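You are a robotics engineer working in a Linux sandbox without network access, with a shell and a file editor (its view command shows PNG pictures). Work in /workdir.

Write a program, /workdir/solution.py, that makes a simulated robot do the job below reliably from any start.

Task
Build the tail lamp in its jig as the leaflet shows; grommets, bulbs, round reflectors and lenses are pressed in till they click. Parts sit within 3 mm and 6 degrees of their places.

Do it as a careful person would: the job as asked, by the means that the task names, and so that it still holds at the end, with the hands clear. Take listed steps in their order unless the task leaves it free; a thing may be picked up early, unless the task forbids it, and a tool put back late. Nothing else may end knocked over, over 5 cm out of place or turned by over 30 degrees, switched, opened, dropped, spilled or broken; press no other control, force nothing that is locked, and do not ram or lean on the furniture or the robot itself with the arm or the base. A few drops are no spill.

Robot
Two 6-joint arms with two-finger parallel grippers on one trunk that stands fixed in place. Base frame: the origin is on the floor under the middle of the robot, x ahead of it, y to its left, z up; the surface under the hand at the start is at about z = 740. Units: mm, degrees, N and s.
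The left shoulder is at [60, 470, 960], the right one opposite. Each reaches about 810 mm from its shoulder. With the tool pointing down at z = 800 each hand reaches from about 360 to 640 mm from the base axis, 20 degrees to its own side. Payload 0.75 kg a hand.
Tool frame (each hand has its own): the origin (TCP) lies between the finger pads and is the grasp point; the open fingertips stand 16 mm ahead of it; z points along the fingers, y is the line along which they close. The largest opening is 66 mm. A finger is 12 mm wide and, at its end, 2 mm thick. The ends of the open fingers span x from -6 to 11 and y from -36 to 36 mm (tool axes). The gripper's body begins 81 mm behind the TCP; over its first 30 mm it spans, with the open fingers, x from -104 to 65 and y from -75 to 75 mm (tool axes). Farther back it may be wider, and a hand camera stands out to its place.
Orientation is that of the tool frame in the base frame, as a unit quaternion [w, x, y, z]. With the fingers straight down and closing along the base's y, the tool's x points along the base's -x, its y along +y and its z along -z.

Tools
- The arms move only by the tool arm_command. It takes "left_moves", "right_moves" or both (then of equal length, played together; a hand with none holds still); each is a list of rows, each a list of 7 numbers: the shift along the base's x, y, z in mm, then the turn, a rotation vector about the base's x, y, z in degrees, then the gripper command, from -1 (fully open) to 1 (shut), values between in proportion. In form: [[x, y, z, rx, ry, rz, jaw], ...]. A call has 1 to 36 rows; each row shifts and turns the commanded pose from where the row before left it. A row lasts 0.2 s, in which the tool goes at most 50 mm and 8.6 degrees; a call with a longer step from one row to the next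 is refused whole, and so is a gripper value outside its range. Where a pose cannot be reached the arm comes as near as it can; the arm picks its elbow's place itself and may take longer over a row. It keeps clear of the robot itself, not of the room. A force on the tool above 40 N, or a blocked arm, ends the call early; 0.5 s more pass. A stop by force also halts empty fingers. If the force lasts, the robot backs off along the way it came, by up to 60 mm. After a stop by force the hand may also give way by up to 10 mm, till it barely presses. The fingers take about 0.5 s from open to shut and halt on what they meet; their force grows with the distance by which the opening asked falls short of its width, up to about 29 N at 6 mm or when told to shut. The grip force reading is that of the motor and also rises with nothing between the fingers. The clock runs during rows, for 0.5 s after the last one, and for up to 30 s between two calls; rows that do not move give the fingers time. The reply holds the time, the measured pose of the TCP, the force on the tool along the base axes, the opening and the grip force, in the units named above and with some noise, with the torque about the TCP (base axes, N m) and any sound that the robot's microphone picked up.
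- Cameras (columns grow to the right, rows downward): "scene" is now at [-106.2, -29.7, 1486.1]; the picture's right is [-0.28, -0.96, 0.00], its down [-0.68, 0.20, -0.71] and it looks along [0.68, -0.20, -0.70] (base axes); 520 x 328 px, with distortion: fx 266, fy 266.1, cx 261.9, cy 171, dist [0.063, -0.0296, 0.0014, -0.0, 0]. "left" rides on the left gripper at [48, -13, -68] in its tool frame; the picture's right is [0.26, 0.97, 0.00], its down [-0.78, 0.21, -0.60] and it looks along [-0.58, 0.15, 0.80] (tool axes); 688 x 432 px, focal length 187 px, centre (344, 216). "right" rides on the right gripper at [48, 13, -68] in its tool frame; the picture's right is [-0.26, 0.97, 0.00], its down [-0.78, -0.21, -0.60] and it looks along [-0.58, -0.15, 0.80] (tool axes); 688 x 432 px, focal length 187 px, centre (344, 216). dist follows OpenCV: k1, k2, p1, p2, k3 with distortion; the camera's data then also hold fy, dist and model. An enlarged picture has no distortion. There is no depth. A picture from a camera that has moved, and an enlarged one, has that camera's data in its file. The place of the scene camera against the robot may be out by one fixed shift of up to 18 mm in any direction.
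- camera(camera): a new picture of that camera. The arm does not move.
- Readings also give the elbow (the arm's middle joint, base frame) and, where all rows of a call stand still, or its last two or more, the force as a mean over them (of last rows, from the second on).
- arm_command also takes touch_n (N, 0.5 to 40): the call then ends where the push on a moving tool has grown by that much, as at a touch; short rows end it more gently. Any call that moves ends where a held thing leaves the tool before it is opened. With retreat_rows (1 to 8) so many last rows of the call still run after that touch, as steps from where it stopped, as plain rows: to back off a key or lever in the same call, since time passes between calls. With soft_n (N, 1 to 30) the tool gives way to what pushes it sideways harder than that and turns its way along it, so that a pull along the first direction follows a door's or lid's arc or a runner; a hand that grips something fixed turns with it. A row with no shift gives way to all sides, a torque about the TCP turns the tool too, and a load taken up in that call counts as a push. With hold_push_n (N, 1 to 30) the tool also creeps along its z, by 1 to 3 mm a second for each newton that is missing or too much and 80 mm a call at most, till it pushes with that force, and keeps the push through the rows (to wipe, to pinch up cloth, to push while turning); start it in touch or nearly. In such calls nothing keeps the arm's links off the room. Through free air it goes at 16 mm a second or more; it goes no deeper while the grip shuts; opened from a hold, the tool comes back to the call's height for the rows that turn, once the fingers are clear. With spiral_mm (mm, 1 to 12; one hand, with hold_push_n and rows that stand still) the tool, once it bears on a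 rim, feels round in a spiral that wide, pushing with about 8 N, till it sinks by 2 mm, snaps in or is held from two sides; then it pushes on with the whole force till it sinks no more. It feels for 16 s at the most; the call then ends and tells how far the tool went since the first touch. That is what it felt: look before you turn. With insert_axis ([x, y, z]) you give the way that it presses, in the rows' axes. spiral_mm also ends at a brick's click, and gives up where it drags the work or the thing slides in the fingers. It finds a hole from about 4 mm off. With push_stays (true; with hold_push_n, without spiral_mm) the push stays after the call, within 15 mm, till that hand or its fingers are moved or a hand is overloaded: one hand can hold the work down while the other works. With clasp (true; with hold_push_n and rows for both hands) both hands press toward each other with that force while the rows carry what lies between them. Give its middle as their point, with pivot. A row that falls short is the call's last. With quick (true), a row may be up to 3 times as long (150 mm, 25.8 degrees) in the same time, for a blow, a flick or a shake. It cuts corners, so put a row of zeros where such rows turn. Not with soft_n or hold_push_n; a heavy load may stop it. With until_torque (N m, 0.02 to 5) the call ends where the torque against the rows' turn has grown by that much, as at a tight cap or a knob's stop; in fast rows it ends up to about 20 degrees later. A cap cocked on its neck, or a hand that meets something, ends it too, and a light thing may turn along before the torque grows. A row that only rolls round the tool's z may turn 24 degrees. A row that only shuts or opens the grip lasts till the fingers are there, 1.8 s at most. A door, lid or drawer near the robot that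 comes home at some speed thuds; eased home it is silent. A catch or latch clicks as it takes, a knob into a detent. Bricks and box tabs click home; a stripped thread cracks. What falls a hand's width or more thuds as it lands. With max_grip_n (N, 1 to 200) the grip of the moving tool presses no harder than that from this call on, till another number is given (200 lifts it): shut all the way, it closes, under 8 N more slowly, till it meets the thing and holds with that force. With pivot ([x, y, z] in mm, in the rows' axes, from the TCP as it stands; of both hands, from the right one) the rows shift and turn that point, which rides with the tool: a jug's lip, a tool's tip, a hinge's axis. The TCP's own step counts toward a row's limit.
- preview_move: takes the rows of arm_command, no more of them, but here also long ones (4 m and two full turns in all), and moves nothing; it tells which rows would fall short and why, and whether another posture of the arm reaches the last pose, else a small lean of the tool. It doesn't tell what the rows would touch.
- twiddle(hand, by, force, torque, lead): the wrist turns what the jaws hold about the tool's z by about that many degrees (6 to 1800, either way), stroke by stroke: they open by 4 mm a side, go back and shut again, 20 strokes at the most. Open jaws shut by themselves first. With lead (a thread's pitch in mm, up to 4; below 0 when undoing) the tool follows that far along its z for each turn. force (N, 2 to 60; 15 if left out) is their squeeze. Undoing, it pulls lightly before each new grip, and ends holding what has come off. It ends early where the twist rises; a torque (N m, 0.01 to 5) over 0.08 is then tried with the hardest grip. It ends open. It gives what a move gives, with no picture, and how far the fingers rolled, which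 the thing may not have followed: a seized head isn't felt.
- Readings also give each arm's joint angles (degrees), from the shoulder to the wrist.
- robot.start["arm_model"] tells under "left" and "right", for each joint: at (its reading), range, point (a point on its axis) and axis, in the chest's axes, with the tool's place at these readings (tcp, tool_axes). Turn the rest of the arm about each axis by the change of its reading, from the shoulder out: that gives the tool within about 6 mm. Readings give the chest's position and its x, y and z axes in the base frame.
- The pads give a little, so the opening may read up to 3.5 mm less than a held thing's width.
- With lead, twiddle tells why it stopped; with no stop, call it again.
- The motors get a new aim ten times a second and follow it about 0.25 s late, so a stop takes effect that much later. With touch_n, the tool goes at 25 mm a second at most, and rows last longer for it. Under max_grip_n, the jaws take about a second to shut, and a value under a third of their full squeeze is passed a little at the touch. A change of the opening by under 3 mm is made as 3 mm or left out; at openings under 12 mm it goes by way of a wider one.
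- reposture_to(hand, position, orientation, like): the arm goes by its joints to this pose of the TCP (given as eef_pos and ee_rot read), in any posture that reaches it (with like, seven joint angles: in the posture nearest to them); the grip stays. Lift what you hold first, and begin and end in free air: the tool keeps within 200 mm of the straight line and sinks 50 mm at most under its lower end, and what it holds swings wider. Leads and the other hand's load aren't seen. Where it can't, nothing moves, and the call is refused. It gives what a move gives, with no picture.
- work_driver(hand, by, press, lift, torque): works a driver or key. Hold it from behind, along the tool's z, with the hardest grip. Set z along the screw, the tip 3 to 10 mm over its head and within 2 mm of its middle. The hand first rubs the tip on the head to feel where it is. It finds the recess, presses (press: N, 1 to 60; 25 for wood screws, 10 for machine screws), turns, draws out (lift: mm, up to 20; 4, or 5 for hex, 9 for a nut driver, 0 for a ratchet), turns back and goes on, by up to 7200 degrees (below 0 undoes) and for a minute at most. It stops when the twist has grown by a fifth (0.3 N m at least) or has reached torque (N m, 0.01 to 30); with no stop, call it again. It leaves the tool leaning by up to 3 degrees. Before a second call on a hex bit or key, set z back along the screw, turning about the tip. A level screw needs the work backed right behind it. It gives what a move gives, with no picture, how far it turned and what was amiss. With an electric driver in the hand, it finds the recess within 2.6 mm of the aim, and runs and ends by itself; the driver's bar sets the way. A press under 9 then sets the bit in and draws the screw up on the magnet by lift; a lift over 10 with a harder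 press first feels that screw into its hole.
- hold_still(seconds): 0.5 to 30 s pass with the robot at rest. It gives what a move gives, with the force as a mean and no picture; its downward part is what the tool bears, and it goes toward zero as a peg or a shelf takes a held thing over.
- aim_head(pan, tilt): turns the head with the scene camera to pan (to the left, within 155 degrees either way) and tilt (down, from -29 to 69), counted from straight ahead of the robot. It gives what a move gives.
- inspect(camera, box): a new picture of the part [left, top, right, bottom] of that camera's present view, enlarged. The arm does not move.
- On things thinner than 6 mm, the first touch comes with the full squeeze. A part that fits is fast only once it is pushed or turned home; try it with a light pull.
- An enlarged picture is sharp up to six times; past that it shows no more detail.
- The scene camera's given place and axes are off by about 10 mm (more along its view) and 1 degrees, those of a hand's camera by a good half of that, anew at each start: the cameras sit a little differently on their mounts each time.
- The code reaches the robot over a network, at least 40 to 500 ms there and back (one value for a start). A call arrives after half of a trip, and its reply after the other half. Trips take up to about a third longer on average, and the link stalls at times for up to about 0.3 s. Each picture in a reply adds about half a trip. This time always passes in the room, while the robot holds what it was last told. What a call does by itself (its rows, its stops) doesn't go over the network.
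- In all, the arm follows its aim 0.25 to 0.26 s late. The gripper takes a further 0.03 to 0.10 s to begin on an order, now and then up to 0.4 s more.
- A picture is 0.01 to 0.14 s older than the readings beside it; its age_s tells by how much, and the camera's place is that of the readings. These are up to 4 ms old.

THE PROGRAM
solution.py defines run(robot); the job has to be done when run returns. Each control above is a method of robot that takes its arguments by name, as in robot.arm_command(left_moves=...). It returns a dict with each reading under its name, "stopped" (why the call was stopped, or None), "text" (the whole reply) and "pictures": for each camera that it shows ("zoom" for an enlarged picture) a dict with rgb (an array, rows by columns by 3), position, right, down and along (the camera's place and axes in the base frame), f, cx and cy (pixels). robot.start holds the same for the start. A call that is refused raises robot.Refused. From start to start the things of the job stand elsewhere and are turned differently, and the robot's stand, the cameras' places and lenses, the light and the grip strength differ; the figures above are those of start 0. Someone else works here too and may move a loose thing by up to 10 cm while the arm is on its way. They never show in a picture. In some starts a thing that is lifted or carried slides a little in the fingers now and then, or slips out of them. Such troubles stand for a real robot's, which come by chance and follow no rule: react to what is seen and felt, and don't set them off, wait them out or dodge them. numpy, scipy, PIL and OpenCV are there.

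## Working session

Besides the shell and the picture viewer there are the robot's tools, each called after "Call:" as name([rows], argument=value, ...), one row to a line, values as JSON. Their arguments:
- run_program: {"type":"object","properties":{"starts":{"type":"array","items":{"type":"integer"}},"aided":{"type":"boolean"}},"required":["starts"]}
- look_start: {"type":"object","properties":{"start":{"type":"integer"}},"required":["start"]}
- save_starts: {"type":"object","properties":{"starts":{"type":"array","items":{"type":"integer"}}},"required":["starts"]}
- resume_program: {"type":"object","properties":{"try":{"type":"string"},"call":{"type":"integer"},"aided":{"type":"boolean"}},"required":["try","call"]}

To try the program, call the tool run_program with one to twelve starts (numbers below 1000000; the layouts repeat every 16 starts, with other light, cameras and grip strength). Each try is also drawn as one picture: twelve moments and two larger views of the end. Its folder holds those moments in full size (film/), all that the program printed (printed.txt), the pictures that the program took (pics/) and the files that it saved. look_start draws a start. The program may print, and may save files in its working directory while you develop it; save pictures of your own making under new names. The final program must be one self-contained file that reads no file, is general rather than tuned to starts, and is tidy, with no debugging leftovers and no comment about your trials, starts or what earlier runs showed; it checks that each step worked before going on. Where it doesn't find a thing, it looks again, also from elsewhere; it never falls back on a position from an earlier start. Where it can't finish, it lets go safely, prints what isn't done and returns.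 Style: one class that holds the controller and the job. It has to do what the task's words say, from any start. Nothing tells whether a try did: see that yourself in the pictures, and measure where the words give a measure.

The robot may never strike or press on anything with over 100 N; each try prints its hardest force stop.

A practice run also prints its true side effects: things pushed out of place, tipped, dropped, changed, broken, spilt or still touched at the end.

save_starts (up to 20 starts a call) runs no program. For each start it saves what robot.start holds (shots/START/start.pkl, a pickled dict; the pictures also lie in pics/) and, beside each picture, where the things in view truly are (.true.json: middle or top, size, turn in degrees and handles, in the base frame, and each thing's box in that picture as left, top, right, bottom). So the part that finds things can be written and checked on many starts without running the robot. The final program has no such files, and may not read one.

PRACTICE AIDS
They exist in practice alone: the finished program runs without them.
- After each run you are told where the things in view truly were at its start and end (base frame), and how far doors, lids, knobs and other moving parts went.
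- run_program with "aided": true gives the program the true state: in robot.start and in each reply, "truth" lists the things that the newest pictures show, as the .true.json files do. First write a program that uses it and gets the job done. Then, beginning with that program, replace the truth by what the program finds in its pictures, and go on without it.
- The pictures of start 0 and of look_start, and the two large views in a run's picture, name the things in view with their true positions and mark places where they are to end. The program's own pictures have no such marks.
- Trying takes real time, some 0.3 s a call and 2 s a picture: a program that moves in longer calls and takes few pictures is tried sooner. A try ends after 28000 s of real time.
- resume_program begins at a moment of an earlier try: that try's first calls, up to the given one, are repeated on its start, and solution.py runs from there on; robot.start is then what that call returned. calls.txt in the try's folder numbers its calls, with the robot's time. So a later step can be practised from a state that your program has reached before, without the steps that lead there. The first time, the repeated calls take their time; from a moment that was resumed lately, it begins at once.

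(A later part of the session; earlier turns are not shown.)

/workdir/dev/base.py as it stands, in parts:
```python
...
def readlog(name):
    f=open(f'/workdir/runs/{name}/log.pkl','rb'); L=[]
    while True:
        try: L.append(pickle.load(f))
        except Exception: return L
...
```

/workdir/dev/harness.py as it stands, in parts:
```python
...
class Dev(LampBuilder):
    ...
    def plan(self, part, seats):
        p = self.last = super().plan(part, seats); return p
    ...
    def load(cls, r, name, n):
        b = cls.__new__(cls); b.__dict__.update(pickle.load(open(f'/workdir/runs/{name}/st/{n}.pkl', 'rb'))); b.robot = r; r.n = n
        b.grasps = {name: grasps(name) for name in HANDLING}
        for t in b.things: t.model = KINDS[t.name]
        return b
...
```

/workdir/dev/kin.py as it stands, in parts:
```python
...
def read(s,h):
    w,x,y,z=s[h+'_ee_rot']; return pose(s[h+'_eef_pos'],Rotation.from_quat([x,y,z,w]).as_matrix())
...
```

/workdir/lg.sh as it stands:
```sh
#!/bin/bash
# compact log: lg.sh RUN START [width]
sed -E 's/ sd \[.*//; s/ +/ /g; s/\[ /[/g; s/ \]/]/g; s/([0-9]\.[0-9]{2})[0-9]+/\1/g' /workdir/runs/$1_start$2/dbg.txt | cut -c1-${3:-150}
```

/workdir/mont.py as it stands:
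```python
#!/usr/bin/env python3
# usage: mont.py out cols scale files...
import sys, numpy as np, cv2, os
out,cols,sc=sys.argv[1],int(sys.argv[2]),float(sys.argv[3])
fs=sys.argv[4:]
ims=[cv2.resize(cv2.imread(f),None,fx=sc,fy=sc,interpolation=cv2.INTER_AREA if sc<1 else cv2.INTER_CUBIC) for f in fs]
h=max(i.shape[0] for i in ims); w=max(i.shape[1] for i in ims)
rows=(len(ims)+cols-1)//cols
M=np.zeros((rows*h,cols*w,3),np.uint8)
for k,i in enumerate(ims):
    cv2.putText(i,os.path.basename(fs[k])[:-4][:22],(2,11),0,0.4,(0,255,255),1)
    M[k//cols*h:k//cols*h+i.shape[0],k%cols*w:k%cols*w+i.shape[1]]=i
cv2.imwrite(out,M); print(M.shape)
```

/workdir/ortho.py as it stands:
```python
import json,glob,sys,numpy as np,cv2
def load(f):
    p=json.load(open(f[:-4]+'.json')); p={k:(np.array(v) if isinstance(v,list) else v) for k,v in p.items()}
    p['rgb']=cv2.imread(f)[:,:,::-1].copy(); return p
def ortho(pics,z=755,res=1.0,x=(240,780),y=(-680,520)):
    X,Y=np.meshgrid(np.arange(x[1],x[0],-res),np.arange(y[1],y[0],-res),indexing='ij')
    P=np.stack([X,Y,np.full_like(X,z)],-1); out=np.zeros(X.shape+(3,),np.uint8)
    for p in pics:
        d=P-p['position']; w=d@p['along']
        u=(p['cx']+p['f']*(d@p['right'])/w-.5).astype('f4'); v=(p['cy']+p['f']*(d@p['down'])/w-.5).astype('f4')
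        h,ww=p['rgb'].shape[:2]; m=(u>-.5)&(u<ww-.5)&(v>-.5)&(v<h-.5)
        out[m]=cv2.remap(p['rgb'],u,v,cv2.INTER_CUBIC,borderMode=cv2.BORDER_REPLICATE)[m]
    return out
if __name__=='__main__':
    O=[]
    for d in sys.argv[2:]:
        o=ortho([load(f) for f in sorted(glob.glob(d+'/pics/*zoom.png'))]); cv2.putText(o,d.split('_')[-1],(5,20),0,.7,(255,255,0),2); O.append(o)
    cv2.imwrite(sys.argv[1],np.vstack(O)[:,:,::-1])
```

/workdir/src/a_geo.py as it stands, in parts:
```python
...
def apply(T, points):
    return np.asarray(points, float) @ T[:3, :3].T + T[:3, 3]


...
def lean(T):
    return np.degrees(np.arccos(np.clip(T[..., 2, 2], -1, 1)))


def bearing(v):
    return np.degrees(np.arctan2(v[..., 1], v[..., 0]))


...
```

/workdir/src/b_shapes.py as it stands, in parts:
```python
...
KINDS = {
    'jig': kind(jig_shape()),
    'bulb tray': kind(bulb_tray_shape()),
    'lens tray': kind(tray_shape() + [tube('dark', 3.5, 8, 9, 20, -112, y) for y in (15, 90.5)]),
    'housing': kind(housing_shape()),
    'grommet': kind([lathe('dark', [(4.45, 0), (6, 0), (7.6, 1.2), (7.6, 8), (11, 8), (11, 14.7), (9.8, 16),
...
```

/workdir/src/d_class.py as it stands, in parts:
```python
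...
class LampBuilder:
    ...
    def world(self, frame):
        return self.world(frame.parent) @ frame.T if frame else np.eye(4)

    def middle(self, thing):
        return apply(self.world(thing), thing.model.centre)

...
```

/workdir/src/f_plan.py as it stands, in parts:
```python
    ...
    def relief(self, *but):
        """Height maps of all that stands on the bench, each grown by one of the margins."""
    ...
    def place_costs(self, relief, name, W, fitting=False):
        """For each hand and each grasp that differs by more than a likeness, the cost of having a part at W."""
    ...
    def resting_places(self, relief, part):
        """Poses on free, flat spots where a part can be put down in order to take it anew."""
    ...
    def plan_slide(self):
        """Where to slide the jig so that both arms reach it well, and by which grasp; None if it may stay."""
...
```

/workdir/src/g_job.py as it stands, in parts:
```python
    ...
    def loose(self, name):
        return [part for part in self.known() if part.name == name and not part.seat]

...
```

```bash
cd /workdir && cat > dev/t6.py <<'E'
exec(open('dev/base.py').read())
def state(i):
    b=LampBuilder(Record(start=pickle.load(open(f'shots/{i}/start.pkl','rb')))); g=b.grasps; b.__dict__.update(pickle.load(open(f'v/state{i}.pkl','rb'))); b.grasps=g; [setattr(t,'model',KINDS[t.name]) for t in b.things]; return b
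def tiltof(G): return np.degrees(np.arctan2(-G[2,0],-G[2,2]))
def why(b,part,s):
    r=b.relief(part); flat=[x*0+700 for x in r]; f=lambda r,W,fit=False:b.place_costs(r,part.name,W,fit).min((1,2)).round(1)
    return '\n    %s at %s lean %d: take %s free %s | seat %s %s free %s | places %d'%(part.name,b.middle(part).round(),lean(b.world(part)),f(r,b.world(part)),f(flat,b.world(part)),s.T[:2,3],f(r,b.world(s),True),f(flat,b.world(s),True),len(b.resting_places(r,part)))
if __name__=='__main__':
  for i in map(int,sys.argv[1:]):
    b=state(i); t0=time.time(); out=[]
    p=b.plan_slide()
    if p: out.append('JIG %s y%d'%(apply(p.goal,[0,0,0])[:2].round(),bearing(p.goal[:,0]))); b.jig.T=p.goal
    for s in b.seats:
        S=[x for x in b.seats if x.name==s.name and not x.part]
        c=[b.plan(p,S) for p in b.loose(s.name)]
        if not c: out.append(s.name+'?'); continue
        p=min(c,key=lambda p:p.cost); s=p.seat
        if p.cost>3.5: out.append(why(b,p.part,s)+' => %s%d%s/%.1f'%(p.arm.hand[0].upper(),tiltof(p.grasp),'*%d'%lean(p.stop) if p.stop is not None else '',p.cost))
        p.part.T,p.part.parent,p.part.seat,s.part=s.T,s.parent,s,p.part
    print(i,*out,flush=True)
E
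cat > all.sh <<'E'
#!/bin/bash
cd /workdir; python3 $1 0 1 2 3 4 5 6 7 > /tmp/a.txt 2>&1 & python3 $1 8 9 10 11 12 13 14 15 > /tmp/b.txt 2>&1; wait; cat /tmp/a.txt /tmp/b.txt | sed -E 's/ +/ /g; s/\[ /[/g; s/\.? ?\]/]/g; s/\. / /g'
E
chmod +x all.sh; ./all.sh dev/t6.py
```

```text
0 JIG [411 -91] y174 
 housing at [521 168 764] lean 0: take [0 inf] free [0 inf] | seat [0 0] [3.2 0] free [3.2 0] | places 0 => L-180/inf 
 collar at [622 -503 750] lean 106: take [inf 0.9] free [inf 0] | seat [92 48] [0.7 0.2] free [0.5 0] | places 5 => L-180/inf 
 reflector at [344 332 749] lean 176: take [inf inf] free [0 inf] | seat [-30 -58] [0.3 0] free [0.3 0] | places 65 => L-180/inf
1 JIG [471 -30] y-90 
 grommet at [510 -409 757] lean 0: take [inf 0.2] free [inf 0] | seat [-92 48] [0.9 inf] free [0.1 1.5] | places 5 => L-180/inf 
 collar at [455 -463 761] lean 0: take [inf 0] free [inf 0] | seat [-92 48] [0.3 3.7] free [0.1 1.5] | places 5 => R45/4.4 
 bowl at [762 139 763] lean 140: take [inf inf] free [inf inf] | seat [-92 0] [0.9 1.7] free [0 0.8] | places 65 => L-180/inf 
 bowl at [765 117 763] lean 140: take [inf inf] free [inf inf] | seat [27 0] [1 0.5] free [0.8 0] | places 65 => L-180/inf 
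 reflector at [426 342 757] lean 178: take [2.9 inf] free [0 inf] | seat [30 -58] [0.3 0] free [0.3 0] | places 65 => L-180/inf 
 amber lens at [436 189 767] lean 1: take [0 inf] free [0 inf] | seat [92 0] [inf 0] free [7 0] | places 30 => L-180/inf
2 JIG [411 -55] y0 
 reflector at [321 205 758] lean 19: take [0 inf] free [0 2.4] | seat [30 -58] [1.9 0] free [1.4 0] | places 65 => L-30/3.6
3 JIG [471 -30] y-85 
 grommet at [295 -395 757] lean 0: take [inf 0.1] free [inf 0.1] | seat [-92 48] [0.7 inf] free [0.1 1.5] | places 5 => R-15*0/4.1 
 collar at [342 -251 761] lean 0: take [inf 0.2] free [inf 0] | seat [-92 48] [0.3 3.3] free [0.1 1.5] | places 5 => R0*0/4.2 
 white bulb at [512 -391 760] lean 80: take [inf 0] free [inf 0] | seat [-27 0] [1 1] free [0.1 0.1] | places 90 => R52*0/6.1 
 amber bulb at [353 -161 750] lean 84: take [inf 0] free [inf 0] | seat [-92 0] [0.9 1.7] free [0 0.4] | places 90 => R90*90/10.1 
 reflector at [335 469 749] lean 177: take [3.1 inf] free [0.1 inf] | seat [30 -58] [0.4 0] free [0.4 0] | places 65 => L-180/inf 
 amber lens at [328 225 767] lean 0: take [0 inf] free [0 inf] | seat [92 0] [inf 0] free [5.6 0] | places 30 => L0*0/4.0
4 JIG [414 -11] y-34 
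 housing at [632 268 764] lean 0: take [inf inf] free [inf inf] | seat [0 0] [0.1 0.2] free [0.1 0.2] | places 0 => L-180/inf 
 collar at [397 -487 750] lean 107: take [inf 0.9] free [inf 0] | seat [-92 48] [0.2 0.5] free [0 0.3] | places 5 => L-180/inf 
 bowl at [436 -59 768] lean 81: take [inf inf] free [0.4 0] | seat [-27 0] [0.5 0.2] free [0 0] | places 65 => L-180/inf 
 bowl at [729 -182 758] lean 69: take [inf inf] free [inf inf] | seat [27 0] [0.8 0.2] free [0.2 0] | places 65 => L-180/inf 
 reflector at [509 459 749] lean 176: take [2.9 inf] free [0 inf] | seat [-30 -58] [0.1 0] free [0.1 0] | places 65 => L-180/inf 
 reflector at [429 336 758] lean 177: take [2.9 inf] free [0 inf] | seat [30 -58] [1 0] free [0.4 0] | places 65 => L-180/inf
5 JIG [401 9] y175 grommet? 
 white bulb at [778 456 751] lean 84: take [inf inf] free [inf inf] | seat [-27 0] [0.9 0.9] free [0 0] | places 72 => L-180/inf
6 JIG [351 -30] y-90 
 grommet at [257 -339 749] lean 179: take [inf inf] free [inf 0.1] | seat [-92 48] [0.2 1.6] free [0 0.3] | places 5 => L-180/inf
7 JIG [404 -8] y166
8 JIG [390 -61] y3 white bulb?
9 JIG [390 -17] y-5 
 amber bulb at [303 -294 760] lean 85: take [inf 0.1] free [inf 0] | seat [92 0] [1.2 1] free [0.3 0.1] | places 90 => R52/7.0
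10 JIG [407 1] y0 
 grommet at [363 -397 757] lean 0: take [inf 0] free [inf 0] | seat [92 48] [0.8 5.4] free [0.1 0.9] | places 5 => R-7*0/4.0 
 white bulb at [631 -288 751] lean 85: take [inf 0] free [inf 0] | seat [27 0] [0.9 0.9] free [0 0] | places 90 => R-44*0/5.9 
 amber bulb at [495 -500 750] lean 86: take [inf 0] free [inf 0] | seat [92 0] [1.1 1.1] free [0.2 0.2] | places 90 => R-44*0/5.9
11 JIG [502 8] y174 
 white bulb at [651 -290 760] lean 85: take [inf 0] free [inf 0] | seat [-27 0] [1.4 1.7] free [0.4 0.4] | places 90 => R-37/5.8 
 reflector at [504 463 749] lean 177: take [2.9 inf] free [0 inf] | seat [30 -58] [0 1.5] free [0 0.9] | places 52 => L-180/inf 
 amber lens at [511 191 768] lean 1: take [0 inf] free [0 inf] | seat [-92 0] [inf inf] free [4.5 inf] | places 24 => L-180/inf
12 JIG [405 -18] y172 
 collar at [281 -491 748] lean 69: take [inf 0.5] free [inf 0.3] | seat [92 48] [0.2 0.2] free [0 0] | places 5 => L-180/inf 
 bowl at [626 -341 758] lean 65: take [inf 0] free [inf 0] | seat [27 0] [0.4 0.2] free [0 0] | places 65 => R74*66/5.1
13 JIG [414 -5] y164 grommet? 
 amber bulb at [367 -205 759] lean 86: take [6.6 0] free [3.6 0] | seat [-92 0] [1.7 1] free [0.4 0.1] | places 72 => R-44*0/6.1 
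 reflector at [336 463 749] lean 177: take [3.3 inf] free [0 inf] | seat [-30 -58] [0 0.5] free [0 0.4] | places 52 => L-180/inf
14 JIG [447 -55] y-2 
 white bulb at [683 -445 750] lean 89: take [inf 0.1] free [inf 0.1] | seat [27 0] [1.9 0.9] free [0.5 0] | places 90 => R-52*0/6.8 
 reflector at [468 329 750] lean 4: take [0 inf] free [0 inf] | seat [30 -58] [inf 0] free [2.6 0] | places 65 => L0*0/4.0 
 amber lens at [482 90 767] lean 1: take [0 inf] free [0 inf] | seat [92 0] [inf 0.6] free [inf 0.6] | places 30 => L-7*0/4.6
15 JIG [416 -10] y0 
 collar at [605 -477 756] lean 71: take [inf 0] free [inf 0] | seat [92 48] [0.4 1.8] free [0.2 0.9] | places 5 => L-180/inf 
 white bulb at [543 -448 759] lean 85: take [inf 3.1] free [inf 0] | seat [27 0] [1 0.9] free [0.1 0] | places 90 => R105*90/14.1 
 amber bulb at [505 -469 759] lean 86: take [inf 0] free [inf 0] | seat [92 0] [1.3 1.1] free [0.4 0.2] | places 90 => R52/5.7
```

Call:
run_program(starts=[2,7,8], aided=true)

```text
start 2: the program ran to its end; ended at 1031 s after 493 calls; force stops 1, the hardest at 60 N; side effects: none; picture: runs/021_start2/film.png
truly, at the start (base frame, mm): lamp jig middle [420.0, -86.0, 756.0], turned -4.0 degrees; lamp housing middle [585.0, 200.0, 764.0], turned -86.0 degrees; reflector bowl middle [330.0, -282.0, 762.0], turned -92.0 degrees; reflector bowl middle [526.0, -407.0, 762.0], turned -163.0 degrees; reflector bowl middle [628.0, -510.0, 753.0], turned 80.0 degrees; reflector bowl middle [512.0, -535.0, 762.0], turned -15.0 degrees; steel collar middle [380.0, -448.0, 761.0], turned -180.0 degrees; steel collar middle [423.0, -434.0, 761.0], turned -112.0 degrees; steel collar middle [384.0, -557.0, 761.0], turned 24.0 degrees; amber bulb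 middle [360.0, -517.0, 770.0], turned 135.0 degrees; white bulb middle [451.0, -356.0, 770.0], turned -90.0 degrees; white bulb middle [512.0, -473.0, 770.0], turned 50.0 degrees; amber bulb middle [504.0, -606.0, 761.0], turned 105.0 degrees; amber lens middle [418.0, 90.0, 767.0], turned -90.0 degrees; red lens middle [442.0, 222.0, 767.0], turned -90.0 degrees; amber lens middle [333.0, 90.0, 767.0], turned -90.0 degrees
truly, at the end (base frame, mm): lamp jig middle [298.0, -372.0, 756.0], turned 7.0 degrees; lamp housing middle [298.0, -371.0, 778.0], turned 6.0 degrees; reflector bowl middle [269.0, -464.0, 766.0], turned -88.0 degrees; reflector bowl middle [499.0, -553.0, 762.0], turned -150.0 degrees; reflector bowl middle [628.0, -510.0, 753.0], turned 80.0 degrees; reflector bowl middle [512.0, -678.0, 762.0], turned -4.0 degrees; steel collar middle [365.0, -622.0, 761.0], turned -169.0 degrees; steel collar middle [405.0, -600.0, 761.0], turned -102.0 degrees; steel collar middle [389.0, -725.0, 761.0], turned 35.0 degrees; amber bulb middle [305.0, -651.0, 759.0], turned -89.0 degrees; white bulb middle [416.0, -516.0, 770.0], turned -78.0 degrees; white bulb middle [473.0, -605.0, 759.0], turned 58.0 degrees; amber bulb middle [531.0, -738.0, 750.0], turned 100.0 degrees; amber lens middle [418.0, 90.0, 767.0], turned -90.0 degrees; red lens middle [442.0, 222.0, 767.0], turned -90.0 degrees; amber lens middle [333.0, 90.0, 767.0], turned -90.0 degrees
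Trying again: the housing is not home.
Trying again: the grommet is not where it was seen.
Trying again: the grommet is not home.
Trying again: the grommet does not go in.
Trying again: the housing is not where it was seen.
Trying again: the housing is not where it was seen.
Trying again: there is no way to bring the grommet to its seat.
Trying again: there is no way to bring the grommet to its seat.
Trying again: there is no way to bring the grommet to its seat.
Trying again: there is no way to bring the grommet to its seat.
Trying again: there is no way to bring the grommet to its seat.
Trying again: there is no way to bring the grommet to its seat.
Trying again: there is no way to bring the grommet to its seat.
Trying again: there is no way to bring the grommet to its seat.
Trying again: there is no way to bring the grommet to its seat.
Trying again: there is no way to bring the grommet to its seat.
Trying again: there is no way to bring the grommet to its seat.
Trying again: there is no way to bring the grommet to its seat.
Not fitted: grommet, grommet, grommet, collar, collar, collar, bowl, bowl, bowl, bowl, white bulb, white bulb, amber bulb, amber bulb, reflector, reflector, red lens, amber lens, amber lens

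start 7: the program ran to its end; ended at 1337 s after 728 calls; force stops 0; side effects: none; picture: runs/021_start7/film.png
truly, at the start (base frame, mm): lamp jig middle [515.0, -67.0, 756.0], turned 175.0 degrees; lamp housing middle [540.0, 277.0, 764.0], turned -86.0 degrees; reflector bowl middle [551.0, -214.0, 762.0], turned -89.0 degrees; reflector bowl middle [553.0, -286.0, 762.0], turned -89.0 degrees; reflector bowl middle [587.0, -360.0, 762.0], turned -95.0 degrees; reflector bowl middle [511.0, -530.0, 753.0], turned -14.0 degrees; steel collar middle [425.0, -363.0, 761.0], turned 158.0 degrees; steel collar middle [514.0, -368.0, 761.0], turned 156.0 degrees; steel collar middle [306.0, -456.0, 761.0], turned 76.0 degrees; amber bulb middle [383.0, -203.0, 770.0], turned -172.0 degrees; white bulb middle [486.0, -313.0, 770.0], turned 25.0 degrees; white bulb middle [373.0, -281.0, 770.0], turned 80.0 degrees; amber bulb middle [443.0, -498.0, 761.0], turned -79.0 degrees; amber lens middle [436.0, 190.0, 767.0], turned -86.0 degrees; red lens middle [427.0, 320.0, 767.0], turned -86.0 degrees; amber lens middle [351.0, 184.0, 767.0], turned -86.0 degrees
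truly, at the end (base frame, mm): lamp jig middle [405.0, 15.0, 756.0], turned 172.0 degrees; lamp housing middle [405.0, 14.0, 777.0], turned 172.0 degrees; reflector bowl middle [551.0, -214.0, 762.0], turned -89.0 degrees; reflector bowl middle [553.0, -286.0, 762.0], turned -89.0 degrees; reflector bowl middle [587.0, -360.0, 762.0], turned -95.0 degrees; reflector bowl middle [511.0, -530.0, 753.0], turned -14.0 degrees; steel collar middle [425.0, -363.0, 761.0], turned 158.0 degrees; steel collar middle [514.0, -368.0, 761.0], turned 156.0 degrees; steel collar middle [306.0, -456.0, 761.0], turned 76.0 degrees; amber bulb middle [383.0, -203.0, 770.0], turned -172.0 degrees; white bulb middle [486.0, -313.0, 770.0], turned 25.0 degrees; white bulb middle [373.0, -281.0, 770.0], turned 80.0 degrees; amber bulb middle [443.0, -498.0, 761.0], turned -79.0 degrees; amber lens middle [436.0, 190.0, 767.0], turned -86.0 degrees; red lens middle [427.0, 320.0, 767.0], turned -86.0 degrees; amber lens middle [351.0, 184.0, 767.0], turned -86.0 degrees
Trying again: the grommet has turned in the fingers.
Trying again: the grommet is not where it was seen.
Trying again: the grommet has turned in the fingers.
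Trying again: the grommet has turned in the fingers.
Trying again: the grommet is not home.
Trying again: the grommet is not where it was seen.
Trying again: the grommet is not where it was seen.
Trying again: the grommet is not where it was seen.
Trying again: the grommet is not where it was seen.
Trying again: the grommet is not where it was seen.
Trying again: the grommet is not where it was seen.
Trying again: the grommet is not where it was seen.
Trying again: the grommet is not where it was seen.
Trying again: the grommet is not where it was seen.
Trying again: the grommet is not where it was seen.
Not fitted: grommet, collar, collar, collar, bowl, bowl, bowl, bowl, white bulb, white bulb, amber bulb, amber bulb, reflector, reflector, red lens, amber lens, amber lens

start 8: the program ran to its end; ended at 1353 s after 665 calls; force stops 0; side effects: none; picture: runs/021_start8/film.png
truly, at the start (base frame, mm): lamp jig middle [428.0, -162.0, 756.0], turned -13.0 degrees; lamp housing middle [489.0, 192.0, 764.0], turned -81.0 degrees; reflector bowl middle [536.0, -318.0, 762.0], turned 39.0 degrees; reflector bowl middle [538.0, -404.0, 762.0], turned 165.0 degrees; reflector bowl middle [540.0, -472.0, 762.0], turned -18.0 degrees; reflector bowl middle [505.0, -538.0, 762.0], turned -90.0 degrees; steel collar middle [457.0, -357.0, 761.0], turned -179.0 degrees; steel collar middle [260.0, -429.0, 761.0], turned -22.0 degrees; steel collar middle [261.0, -337.0, 761.0], turned 91.0 degrees; amber bulb middle [382.0, -308.0, 770.0], turned 178.0 degrees; white bulb middle [349.0, -407.0, 770.0], turned 117.0 degrees; white bulb middle [430.0, -466.0, 772.0], turned -90.0 degrees; amber bulb middle [467.0, -594.0, 761.0], turned 57.0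 degrees; amber lens middle [393.0, 96.0, 767.0], turned -81.0 degrees; red lens middle [373.0, 225.0, 767.0], turned -81.0 degrees; amber lens middle [309.0, 83.0, 767.0], turned -81.0 degrees
truly, at the end (base frame, mm): lamp jig middle [397.0, -68.0, 756.0], turned -2.0 degrees; lamp housing middle [397.0, -66.0, 777.0], turned -1.0 degrees; reflector bowl middle [536.0, -318.0, 762.0], turned 39.0 degrees; reflector bowl middle [538.0, -404.0, 762.0], turned 165.0 degrees; reflector bowl middle [540.0, -472.0, 762.0], turned -18.0 degrees; reflector bowl middle [505.0, -538.0, 762.0], turned -90.0 degrees; steel collar middle [399.0, -8.0, 775.0], turned -53.0 degrees; steel collar middle [491.0, -11.0, 775.0], turned -132.0 degrees; steel collar middle [278.0, -407.0, 757.0], turned 70.0 degrees; amber bulb middle [382.0, -308.0, 770.0], turned 178.0 degrees; white bulb middle [349.0, -407.0, 770.0], turned 117.0 degrees; white bulb middle [430.0, -466.0, 772.0], turned -90.0 degrees; amber bulb middle [467.0, -594.0, 761.0], turned 57.0 degrees; amber lens middle [393.0, 96.0, 767.0], turned -81.0 degrees; red lens middle [373.0, 225.0, 767.0], turned -81.0 degrees; amber lens middle [309.0, 83.0, 767.0], turned -81.0 degrees
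Trying again: the grommet has turned in the fingers.
Trying again: the fingers did not close on the grommet.
Trying again: the fingers did not close on the collar.
Trying again: the collar is not where it was seen.
Trying again: the fingers did not close on the collar.
Trying again: the fingers did not close on the collar.
Trying again: the fingers did not close on the collar.
Trying again: the fingers did not close on the collar.
Trying again: the fingers did not close on the collar.
Trying again: the fingers did not close on the collar.
Trying again: the fingers did not close on the collar.
Trying again: the fingers did not close on the collar.
Trying again: the fingers did not close on the collar.
Trying again: the fingers did not close on the collar.
Trying again: the right arm was stopped: stopped in row 5 (right hand): the arm was blocked (hand on something outside); the commanded pose is now the measured one.
Trying again: the fingers did not close on the collar.
Trying again: the right arm was stopped: stopped in row 6 (right hand): the arm was blocked (forearm on something outside); the commanded pose is now the measured one.
Not fitted: collar, bowl, bowl, bowl, bowl, white bulb, white bulb, amber bulb, amber bulb, reflector, reflector, red lens, amber lens, amber lens
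```

```bash
cd /workdir; ./lg.sh 021 2 120 | grep -v '^ see' | grep -v STATE | awk '/^ F/{printf "%s %s%s%s%s;",$1,$3,"/"$4,"/"$5,""; next}{print}' | cut -c1-260 | head -90
```

```text
survey 11 missing []
 grip 41 51.8 32.9
F16 [398.6/-66.7/754.8];F16 [392.8/-58./755.1];F16 [391./-54.5/755.2];F16 [386./-47.2/755.5];EXAM housing [589. 199. 761.] lean 0 cost 0.8 left
 housing est-true [3.1 -1.2 -2.3] yaw -86.1/-86.0 tilt 0.4/0
TAKE housing left cost 0.8 gtilt 23 slant 23 seat [0. 0.] stop None
 grip 60 55.4 32.8
 hover 70 [-0.6 0.9 11.5]
F3 [-3.1/-1.7/8.8];F5 [-3./-1.5/6.3];F8 [-3./-1.5/5.9];F10 [-3./-1.6/5.8];SETBACK 80 the housing is not home
survey 90 missing []
EXAM housing [404. -64. 782.] lean 3 cost 0.0 right
 housing est-true [2.8 -1.3 -1.8] yaw -2.3/-2.0 tilt 2.6/3
TAKE housing right cost 0.0 gtilt 7 slant 5 seat [0. 0.] stop None
 grip 99 55.4 32.4
 hover 106 [0.6 0.6 15.3]
F3 [-1.5/-0.5/7.3];F5 [-1.2/-0.3/4.9];F8 [-0.7/-0.1/4.4];F10 [-0.5/0./4.];DONE housing tries 1 t=236
EXAM grommet [589. -331. 760.] lean 2 cost -0.0 right
 rec 118 grommet sc 0.29 m 0.41 lean 3 moved [4.5 -1.2 -3.]
SETBACK 118 the grommet is not where it was seen
survey 128 missing ['grommet']
EXAM grommet [398. -378. 757.] lean 1 cost 0.4 right
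 rec 130 grommet sc 0.71 m 1.08 lean 0 moved [0.2 0.6 0.1]
 ?
TAKE grommet right cost -0.0 gtilt 23 slant 22 seat [92. 48.] stop None
 grip 135 19.1 7.1
 hover 145 [-0.7 -0.3 7.]
F3 [0.5/-1.8/3.9];F5 [1.5/-1./3.2];F8 [1.3/-1.8/3.4];F10 [1.2/-2.1/3.1];SETBACK 155 the grommet is not home
survey 165 missing ['grommet', 'grommet']
EXAM grommet [302. -427. 757.] lean 1 cost 0.3 right
 rec 167 grommet sc 0.72 m 1.13 lean 0 moved [-0.1 -0.2 0.2]
 ?
TAKE grommet right cost 0.3 gtilt -22 slant 22 seat [92. 48.] stop None
 grip 176 19.5 5.7
 hover 186 [1.7 5.4 19.7]
F3 [1.3/4.4/13.7];F5 [0.5/1.7/14.7];F8 [0.9/-1.5/15.4]; hover 193 [1. 2.8 13.8]
F3 [1.2/2.6/13.4];F5 [0.3/-0.4/13.4];F8 [0.5/-3.8/11.9]; hover 202 [4.7 3.9 18.7]
F3 [4.5/3.9/18.];F5 [2.9/0.8/18.7];F8 [2.3/-1.1/18.1]; hover 209 [3.2 2.5 18.7]
F3 [3.1/2.3/18.2];F5 [1.4/0./18.9];F8 [1.1/-1./18.]; hover 219 [3.9 4.3 18.7]
F3 [3.9/4.5/18.1];F5 [2.2/2.6/18.8];F8 [2.1/2./18.3]; hover 226 [3.1 3.4 19.3]
F3 [3.3/3.3/18.7];F5 [2.4/2.1/18.5];F8 [1.7/1./18.4]; hover 236 [3.2 3.6 19.5]
F3 [3.1/3.3/18.9];F5 [1.7/1.9/19.2];F8 [1.4/0.7/18.6]; hover 243 [3.8 4.3 18.5]
F3 [4./4.4/18.];F5 [2.5/3.2/17.9];F8 [2.3/2.3/17.6]; hover 253 [2.7 4. 18.9]
F3 [2.8/3.4/18.3];F5 [1.6/1.8/18.6];F8 [1.1/0.7/18.]; hover 260 [3.2 4. 18.4]
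F3 [3.5/3.9/17.6];F5 [2.2/2.9/17.5];F8 [1.7/2.2/17.]; hover 270 [2.4 4.2 18.1]
F3 [2.7/4.3/17.6];F5 [1.7/3.2/17.4];F8 [1.4/2.4/16.9]; hover 277 [1.9 3.3 18.8]
F3 [2.1/3./18.2];F5 [0.9/2./18.];F8 [0.6/1.3/17.2];SETBACK 280 the grommet does not go in
!! 282 stopped in row 16 (right hand): the force on the tool passed its limit at 60 N (the readings are from after the s
survey 294 missing ['jig', 'collar', 'collar', 'collar', 'white bulb', 'amber bulb', 'amber bulb']
EXAM grommet [598. -345. 748.] lean 0 cost inf right
 rec 296 grommet sc 0.74 m 1.10 lean 0 moved [0.4 0.6 -0.]
 ?
TAKE grommet right cost -0.1 gtilt 23 slant 22 seat [92. 48.] stop None
 grip 304 19.5 6.9
SETBACK 307 the housing is not where it was seen
F2 [598.3/-337.7/754.4];survey 326 missing ['jig', 'collar', 'collar', 'collar', 'white bulb', 'amber bulb', 'amber bulb']
EXAM grommet [600. -339. 746.] lean 1 cost inf right
 rec 328 grommet sc 0.73 m 1.09 lean 0 moved [-1.3 1.5 1.6]
 ?
TAKE grommet right cost -0.1 gtilt 23 slant 22 seat [92. 48.] stop None
 grip 334 19.5 7.2
SETBACK 337 the housing is not where it was seen
F2 [598./-332.2/753.5];survey 356 missing ['collar', 'collar', 'collar', 'white bulb', 'amber bulb', 'amber bulb']
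EXAM grommet [601. -332. 746.] lean 1 cost inf right
 rec 358 grommet sc 0.73 m 1.11 lean 0 moved [-1.4 1.1 1.7]
 ?
SETBACK 358 there is no way to bring the grommet to its seat
survey 368 missing ['jig', 'collar', 'collar', 'bowl', 'amber bulb', 'amber bulb']
EXAM grommet [599. -331. 748.] lean 0 cost inf right
 rec 370 grommet sc 0.74 m 1.12 lean 0 moved [0. 0.1 0.]
 ?
SETBACK 370 there is no way to bring the grommet to its seat
survey 380 missing ['jig', 'collar', 'collar', 'amber bulb', 'amber bulb']
EXAM grommet [599. -331. 748.] lean 0 cost inf right
 rec 382 grommet sc 0.75 m 1.14 lean 1 moved [-0. 0.1 0.]
 ?
SETBACK 382 there is no way to bring the grommet to its seat
survey 392 missing ['jig', 'collar', 'collar', 'amber bulb', 'amber bulb']
EXAM grommet [599. -331. 748.] lean 1 cost inf right
 rec 394 grommet sc 0.77 m 1.15 lean 0 moved [0.2 0.1 0.]
 ?
SETBACK 394 there is no way to bring the grommet to its seat
survey 404 missing ['jig', 'collar', 'collar', 'collar', 'amber bulb', 'amber bulb']
EXAM grommet [600. -331. 748.] lean 0 cost inf right
 rec 406 grommet sc 0.77 m 1.15 lean 0 moved [-0.1 0.3 0.]
 ?
SETBACK 406 there is no way to bring the grommet to its seat
survey 416 missing ['jig', 'collar', 'collar', 'collar', 'amber bulb', 'amber bulb']
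EXAM grommet [599. -330. 748.] lean 0 cost inf right
 rec 418 grommet sc 0.75 m 1.14 lean 0 moved [0.2 0.2 0.]
 ?
SETBACK 418 there is no way to bring the grommet to its seat
```

```bash
cd /workdir && ./lg.sh 021 2 120 | grep -E '^ see (6[0-9]|7[0-9]|80|10[0-9]|11[0-9]|13[0-9]|14[0-9]|15[0-9]) ' | cut -d' ' -f3- | sed 's/innov //' | paste - - ; cd runs/021_start2/o; ls | sed -n 20,75p | tr '\n' ' '; /workdir/mont.py /workdir/v/a.png 3 0.8 0069_housing.jpg 0080_housing.jpg 0116_housing.jpg 0118_Rgrommet.jpg 0141_grommet.jpg 0155_grommet.jpg
```

```text
63 housing sc 0.57 [-1.7 1. 0.6 0.3 1.9 0.7]	63 housing sc 0.56 [-1.8 1. 0.7 0.5 2. 0.7]
63 jig sc 0.00 [0. 0. 0. 0. 0. -0.]	63 jig sc 0.00 [0. 0. 0. 0. 0. -0.]
66 housing sc 0.55 [-0.1 -0.1 0.1 0. 0. -0.]	66 housing sc 0.55 [-0.1 0. 0.1 0.3 0. 0.]
66 jig sc 0.55 [0.7 0.3 -0.7 -0.2 -0.2 -0.5]	66 jig sc 0.59 [5.9 -1.6 1. 0.2 -0.4 -0.9]
76 housing sc 0.56 [-0.3 0.1 0.1 0.2 1. -0.]	76 housing sc 0.56 [-0.3 -0. 0.1 0.1 1. -0.1]
76 jig sc 0.70 [0.8 -0.2 -0.5 0.2 0.2 -0.1]	76 jig sc 0.70 [0. -0.5 -0.2 0.2 -0. -0.4]
80 jig sc 0.52 [0.8 -1.3 1.1 0.2 0.2 -0.1]	80 housing sc 0.55 [-0.4 0.1 -0.3 0. -0.2 -0.]
80 housing sc 0.55 [-0.3 0.2 -0.4 0. -0.3 -0.]	102 housing sc 0.56 [1.7 0.5 1.5 0.2 -0.2 -0.4]
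102 housing sc 0.56 [1.7 0.5 1.5 0.2 -0.2 -0.4]	102 jig sc 0.63 [-0.7 -0.5 0.2 0.2 0.2 0.1]
102 jig sc 0.66 [-0.4 -0.4 0.3 0.1 0.1 0.5]	105 housing sc 0.55 [-0. -0. 0. -0. 0. -0.]
105 housing sc 0.56 [-0. 0.1 0.1 0.1 0. 0.]	105 jig sc 0.62 [0.2 -0. 0.3 0.1 0.1 0.3]
105 jig sc 0.68 [0.4 0.3 -0.5 0.3 -0.3 0.2]	112 housing sc 0.58 [-0.2 -0.1 0. -0.2 0.8 -0.]
112 housing sc 0.58 [-0.2 0. 0.1 -0.1 0.8 0.]	112 jig sc 0.56 [0.1 0.1 -0.5 0.1 -0.2 0.1]
112 jig sc 0.55 [0.1 0.1 -0.5 -0. -0.3 -0.]	116 jig sc 0.61 [0.3 0.2 -0. 0. 0.1 0.]
116 housing sc 0.54 [0.9 0. -4.3 0. -1.4 0.2]	116 housing sc 0.54 [0.9 0.1 -4.2 0.1 -1.3 0.2]
118 bulb tray sc 0.85 [1.4 0. 1.9 0.2 0.9 0.2]	130 bulb tray sc 0.73 [-0.5 0.7 1.4 0.3 -0.2 0.1]
132 grommet sc 0.72 [-0. -0.5 -0.7 -0.1 -0.2 2.1]	132 grommet sc 0.72 [-0. -0.5 -0.7 -0.1 -0.2 2.2]
138 grommet sc 0.46 [-1.6 -5.9 -2.1 -1.6 -2.2 -3.8]	138 grommet sc 0.53 [-1.6 -8.1 -3.4 -3.3 -2.1 -2.5]
138 housing sc 0.75 [0.8 0.4 -0.6 -0.3 -0.3 0.1]	138 housing sc 0.75 [0.9 0.4 -0.6 -0.3 -0.3 0.2]
141 grommet sc 0.53 [-0.1 -1.1 -0.9 -0.3 0.2 -1.]	141 grommet sc 0.52 [-0. -0.4 -0.5 0.4 0. 1.1]
141 housing sc 0.72 [0.1 0.1 -0. 0. -0. 0.1]	141 housing sc 0.71 [0.1 0. -0.1 -0.1 -0.1 0.1]
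151 grommet sc 0.77 [0.1 -1.1 0. 0.4 -0.9 4.]	151 grommet sc 0.77 [0.2 -0.8 0.2 0.6 -1. -5.6]
151 housing sc 0.72 [0.5 -0.1 0.1 -0.1 -0. 0.1]	151 housing sc 0.72 [0.5 -0.2 0.3 -0.1 0.1 0.2]
155 housing sc 0.71 [-0.3 0.3 -0.3 -0.2 -0. -0.]	155 grommet sc 0.21 [-1.1 -0.9 -1.8 -4.6 0.3 -1.6]
155 grommet sc 0.23 [3. 9. -9.6 16.5 1.7 -1.9]	
0032_jig.jpg 0034_bulbtray.jpg 0036_jig.jpg 0036_lenstray.jpg 0038_jig.jpg 0038_jigW.jpg 0049_jig.jpg 0052_bulbtray.jpg 0052_housing.jpg 0052_housingW.jpg 0052_jig.jpg 0054_housing.jpg 0054_housingW.jpg 0063_housing.jpg 0063_housingW.jpg 0063_jig.jpg 0063_jigW.jpg 0066_housing.jpg 0066_housingW.jpg 0066_jig.jpg 0066_jigW.jpg 0076_housing.jpg 0076_housingW.jpg 0076_jig.jpg 0076_jigW.jpg 0080_housing.jpg 0080_housingW.jpg 0080_jig.jpg 0090_survey.jpg 0092_bulbtray.jpg 0092_housing.jpg 0092_housingW.jpg 0092_jig.jpg 0094_housing.jpg 0094_housingW.jpg 0102_housing.jpg 0102_housingW.jpg 0102_jig.jpg 0102_jigW.jpg 0105_housing.jpg 0105_housingW.jpg 0105_jig.jpg 0105_jigW.jpg 0112_housing.jpg 0112_housingW.jpg 0112_jig.jpg 0112_jigW.jpg 0116_housing.jpg 0116_housingW.jpg 0116_jig.jpg 0118_Rgrommet.jpg 0118_bulbtray.jpg 0128_survey.jpg 0130_Rgrommet.jpg 0130_bulbtray.jpg 0132_grommet.jpg [ WARN:0@0.011] global loadsave.cpp:275 findDecoder imread_('0069_housing.jpg'): can't open/read file: check file path/integrity
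Traceback (most recent call last):
  File "/workdir/mont.py", line 6, in <module>
    ims=[cv2.resize(cv2.imread(f),None,fx=sc,fy=sc,interpolation=cv2.INTER_AREA if sc<1 else cv2.INTER_CUBIC) for f in fs]
         ~~~~~~~~~~^^^^^^^^^^^^^^^^^^^^^^^^^^^^^^^^^^^^^^^^^^^^^^^^^^^^^^^^^^^^^^^^^^^^^^^^^^^^^^^^^^^^^^^^^^
cv2.error: OpenCV(4.12.0) /io/opencv/modules/imgproc/src/resize.cpp:4208: error: (-215:Assertion failed) !ssize.empty() in function 'resize'
```

```bash
cd /workdir/runs/021_start2/o; /workdir/mont.py /workdir/v/a.png 3 0.8 0066_jig.jpg 0080_housing.jpg 0116_housing.jpg 0118_Rgrommet.jpg 0132_grommet.jpg 0138_grommetW.jpg 0141_grommet.jpg 0151_grommet.jpg 0155_grommet.jpg
```

```text
(1038, 1650, 3)
```

View /workdir/v/a.png

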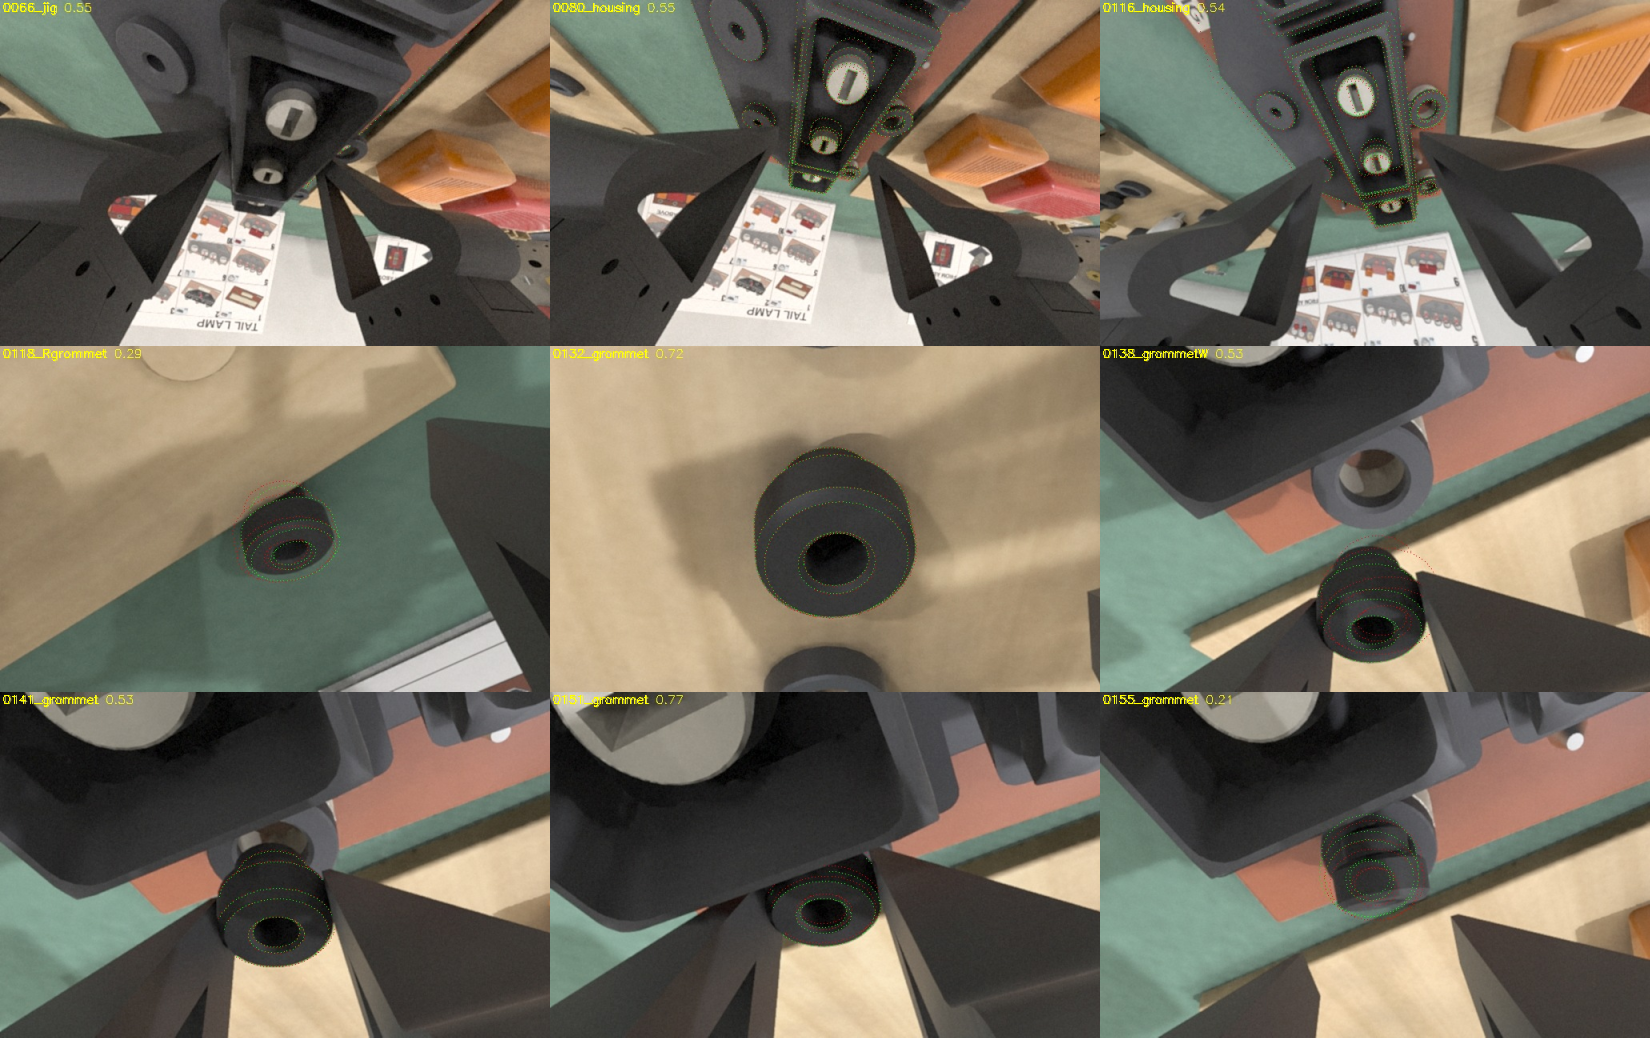

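```bash
cd /workdir && cat > dev/calls.py <<'E'
exec(open('dev/base.py').read())
np.set_printoptions(precision=1)
L=readlog(f'{sys.argv[1]}_start{sys.argv[2]}')
for i in range(int(sys.argv[3]),int(sys.argv[4])+1):
    n,k,a=L[i]
    if n!='arm_command': print(i,n); continue
    h='left' if 'left_moves' in k else 'right'; R=np.array(k[h+'_moves'])
    print(i,h[0],'t%.1f'%a['clock'],len(R),R[:,:3].sum(0),'jaw %.0f'%((1-R[-1,6])*33),k.get('max_grip_n',''),'->',np.array(a[h+'_eef_pos']),'F',np.round(a[h+'_ft_force']),'op',a[h+'_opening'],a[h+'_gripper_force'],a['stopped'] or '',a.get('heard',''))
    if len(sys.argv)>5: print(R[:,:6].cumsum(0).round().astype(int).tolist(),a[h+'_joint angles'])
E
python3 dev/calls.py 021 2 281 282 v; python3 dev/calls.py 021 2 134 137;  python3 dev/calls.py 021 2 150 155
```

```text
281 r t504.5 3 [ 5.4 19.9 57.3] jaw 0  -> [490.6 -30.4 792.6] F [10.  6. -2.] op 19.8 5.6  
[[5, 20, 35, 3, -3, 0], [6, 20, 47, 3, -3, 0], [5, 20, 57, 3, -3, 0]] [37.7, 57.6, 0.0, 52.1, 29.2, 60.3, 122.6]
282 r t508.5 19 [-196.9 -416.   -62.4] jaw 0  -> [ 362.5 -372.5  807.6] F [-1. -1.  4.] op 27.7 5.3 stopped in row 16 (right hand): the force on the tool passed its limit at 60 N (the readings are from after the stop); the commanded pose is now the measured one 
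[[-9, -7, 1, -3, 2, 0], [-12, -8, -9, -3, 3, 0], [-4, -49, -6, -6, 2, 4], [-1, -88, -7, -8, 1, 8], [-3, -126, -8, -10, 1, 12], [-8, -163, -10, -11, 1, 17], [-17, -200, -11, -13, 1, 21], [-30, -235, -12, -13, 2, 25], [-45, -269, -13, -14, 3, 30], [-64, -300, -14, -14, 5, 34], [-86, -329, -16, -13, 6, 39], [-111, -356, -17, -12, 8, 43], [-138, -380, -18, -10, 10, 48], [-167, -401, -18, -8, 12, 52], [-198, -418, -19, -5, 14, 56], [-196, -417, -22, -5, 14, 56], [-201, -416, -44, -5, 15, 56], [-197, -416, -62, -4, 15, 56], [-197, -416, -62, -4, 15, 56]] [8.9, 24.0, 0.0, 113.2, 16.2, 63.7, 49.4]
134 r t272.9 2 [ -5.3  -2.1 -12.3] jaw 31  -> [ 397.6 -378.6  775.8] F [ 0. -1.  2.] op 30.4 0.0  
135 r t275.1 3 [0. 0. 0.] jaw 0 8 -> [ 396.3 -379.4  775. ] F [-1. -1.  3.] op 19.1 7.1  
136 r t276.9 4 [ 5.9  1.  38.5] jaw 0  -> [ 396.4 -378.2  804.5] F [ 0.  2. -4.] op 19.1 7.2  
137 r t283.2 27 [102.  366.    6.4] jaw 0  -> [505.  -13.7 813.8] F [1. 0. 3.] op 19.1 7.1  
150 r t300.9 2 [ 3.2 11.1 25.8] jaw 0  -> [499.8 -18.6 788.3] F [-3. -4.  0.] op 19.1 7.2  
151 inspect
152 r t303.4 2 [-0.3  0.6 -1.3] jaw 0  -> [500.  -18.4 788.7] F [-2. -2. -2.] op 19.1 6.8  
153 r t305.1 3 [0. 0. 0.] jaw 28 200 -> [500.2 -18.2 789.3] F [-4. -4.  0.] op 28.4 0.1  
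154 r t306.7 4 [ 2.   0.5 42.7] jaw 28  -> [500.2 -17.7 817.5] F [ 2.  1. -4.] op 28.4 0.0  
155 inspect
```

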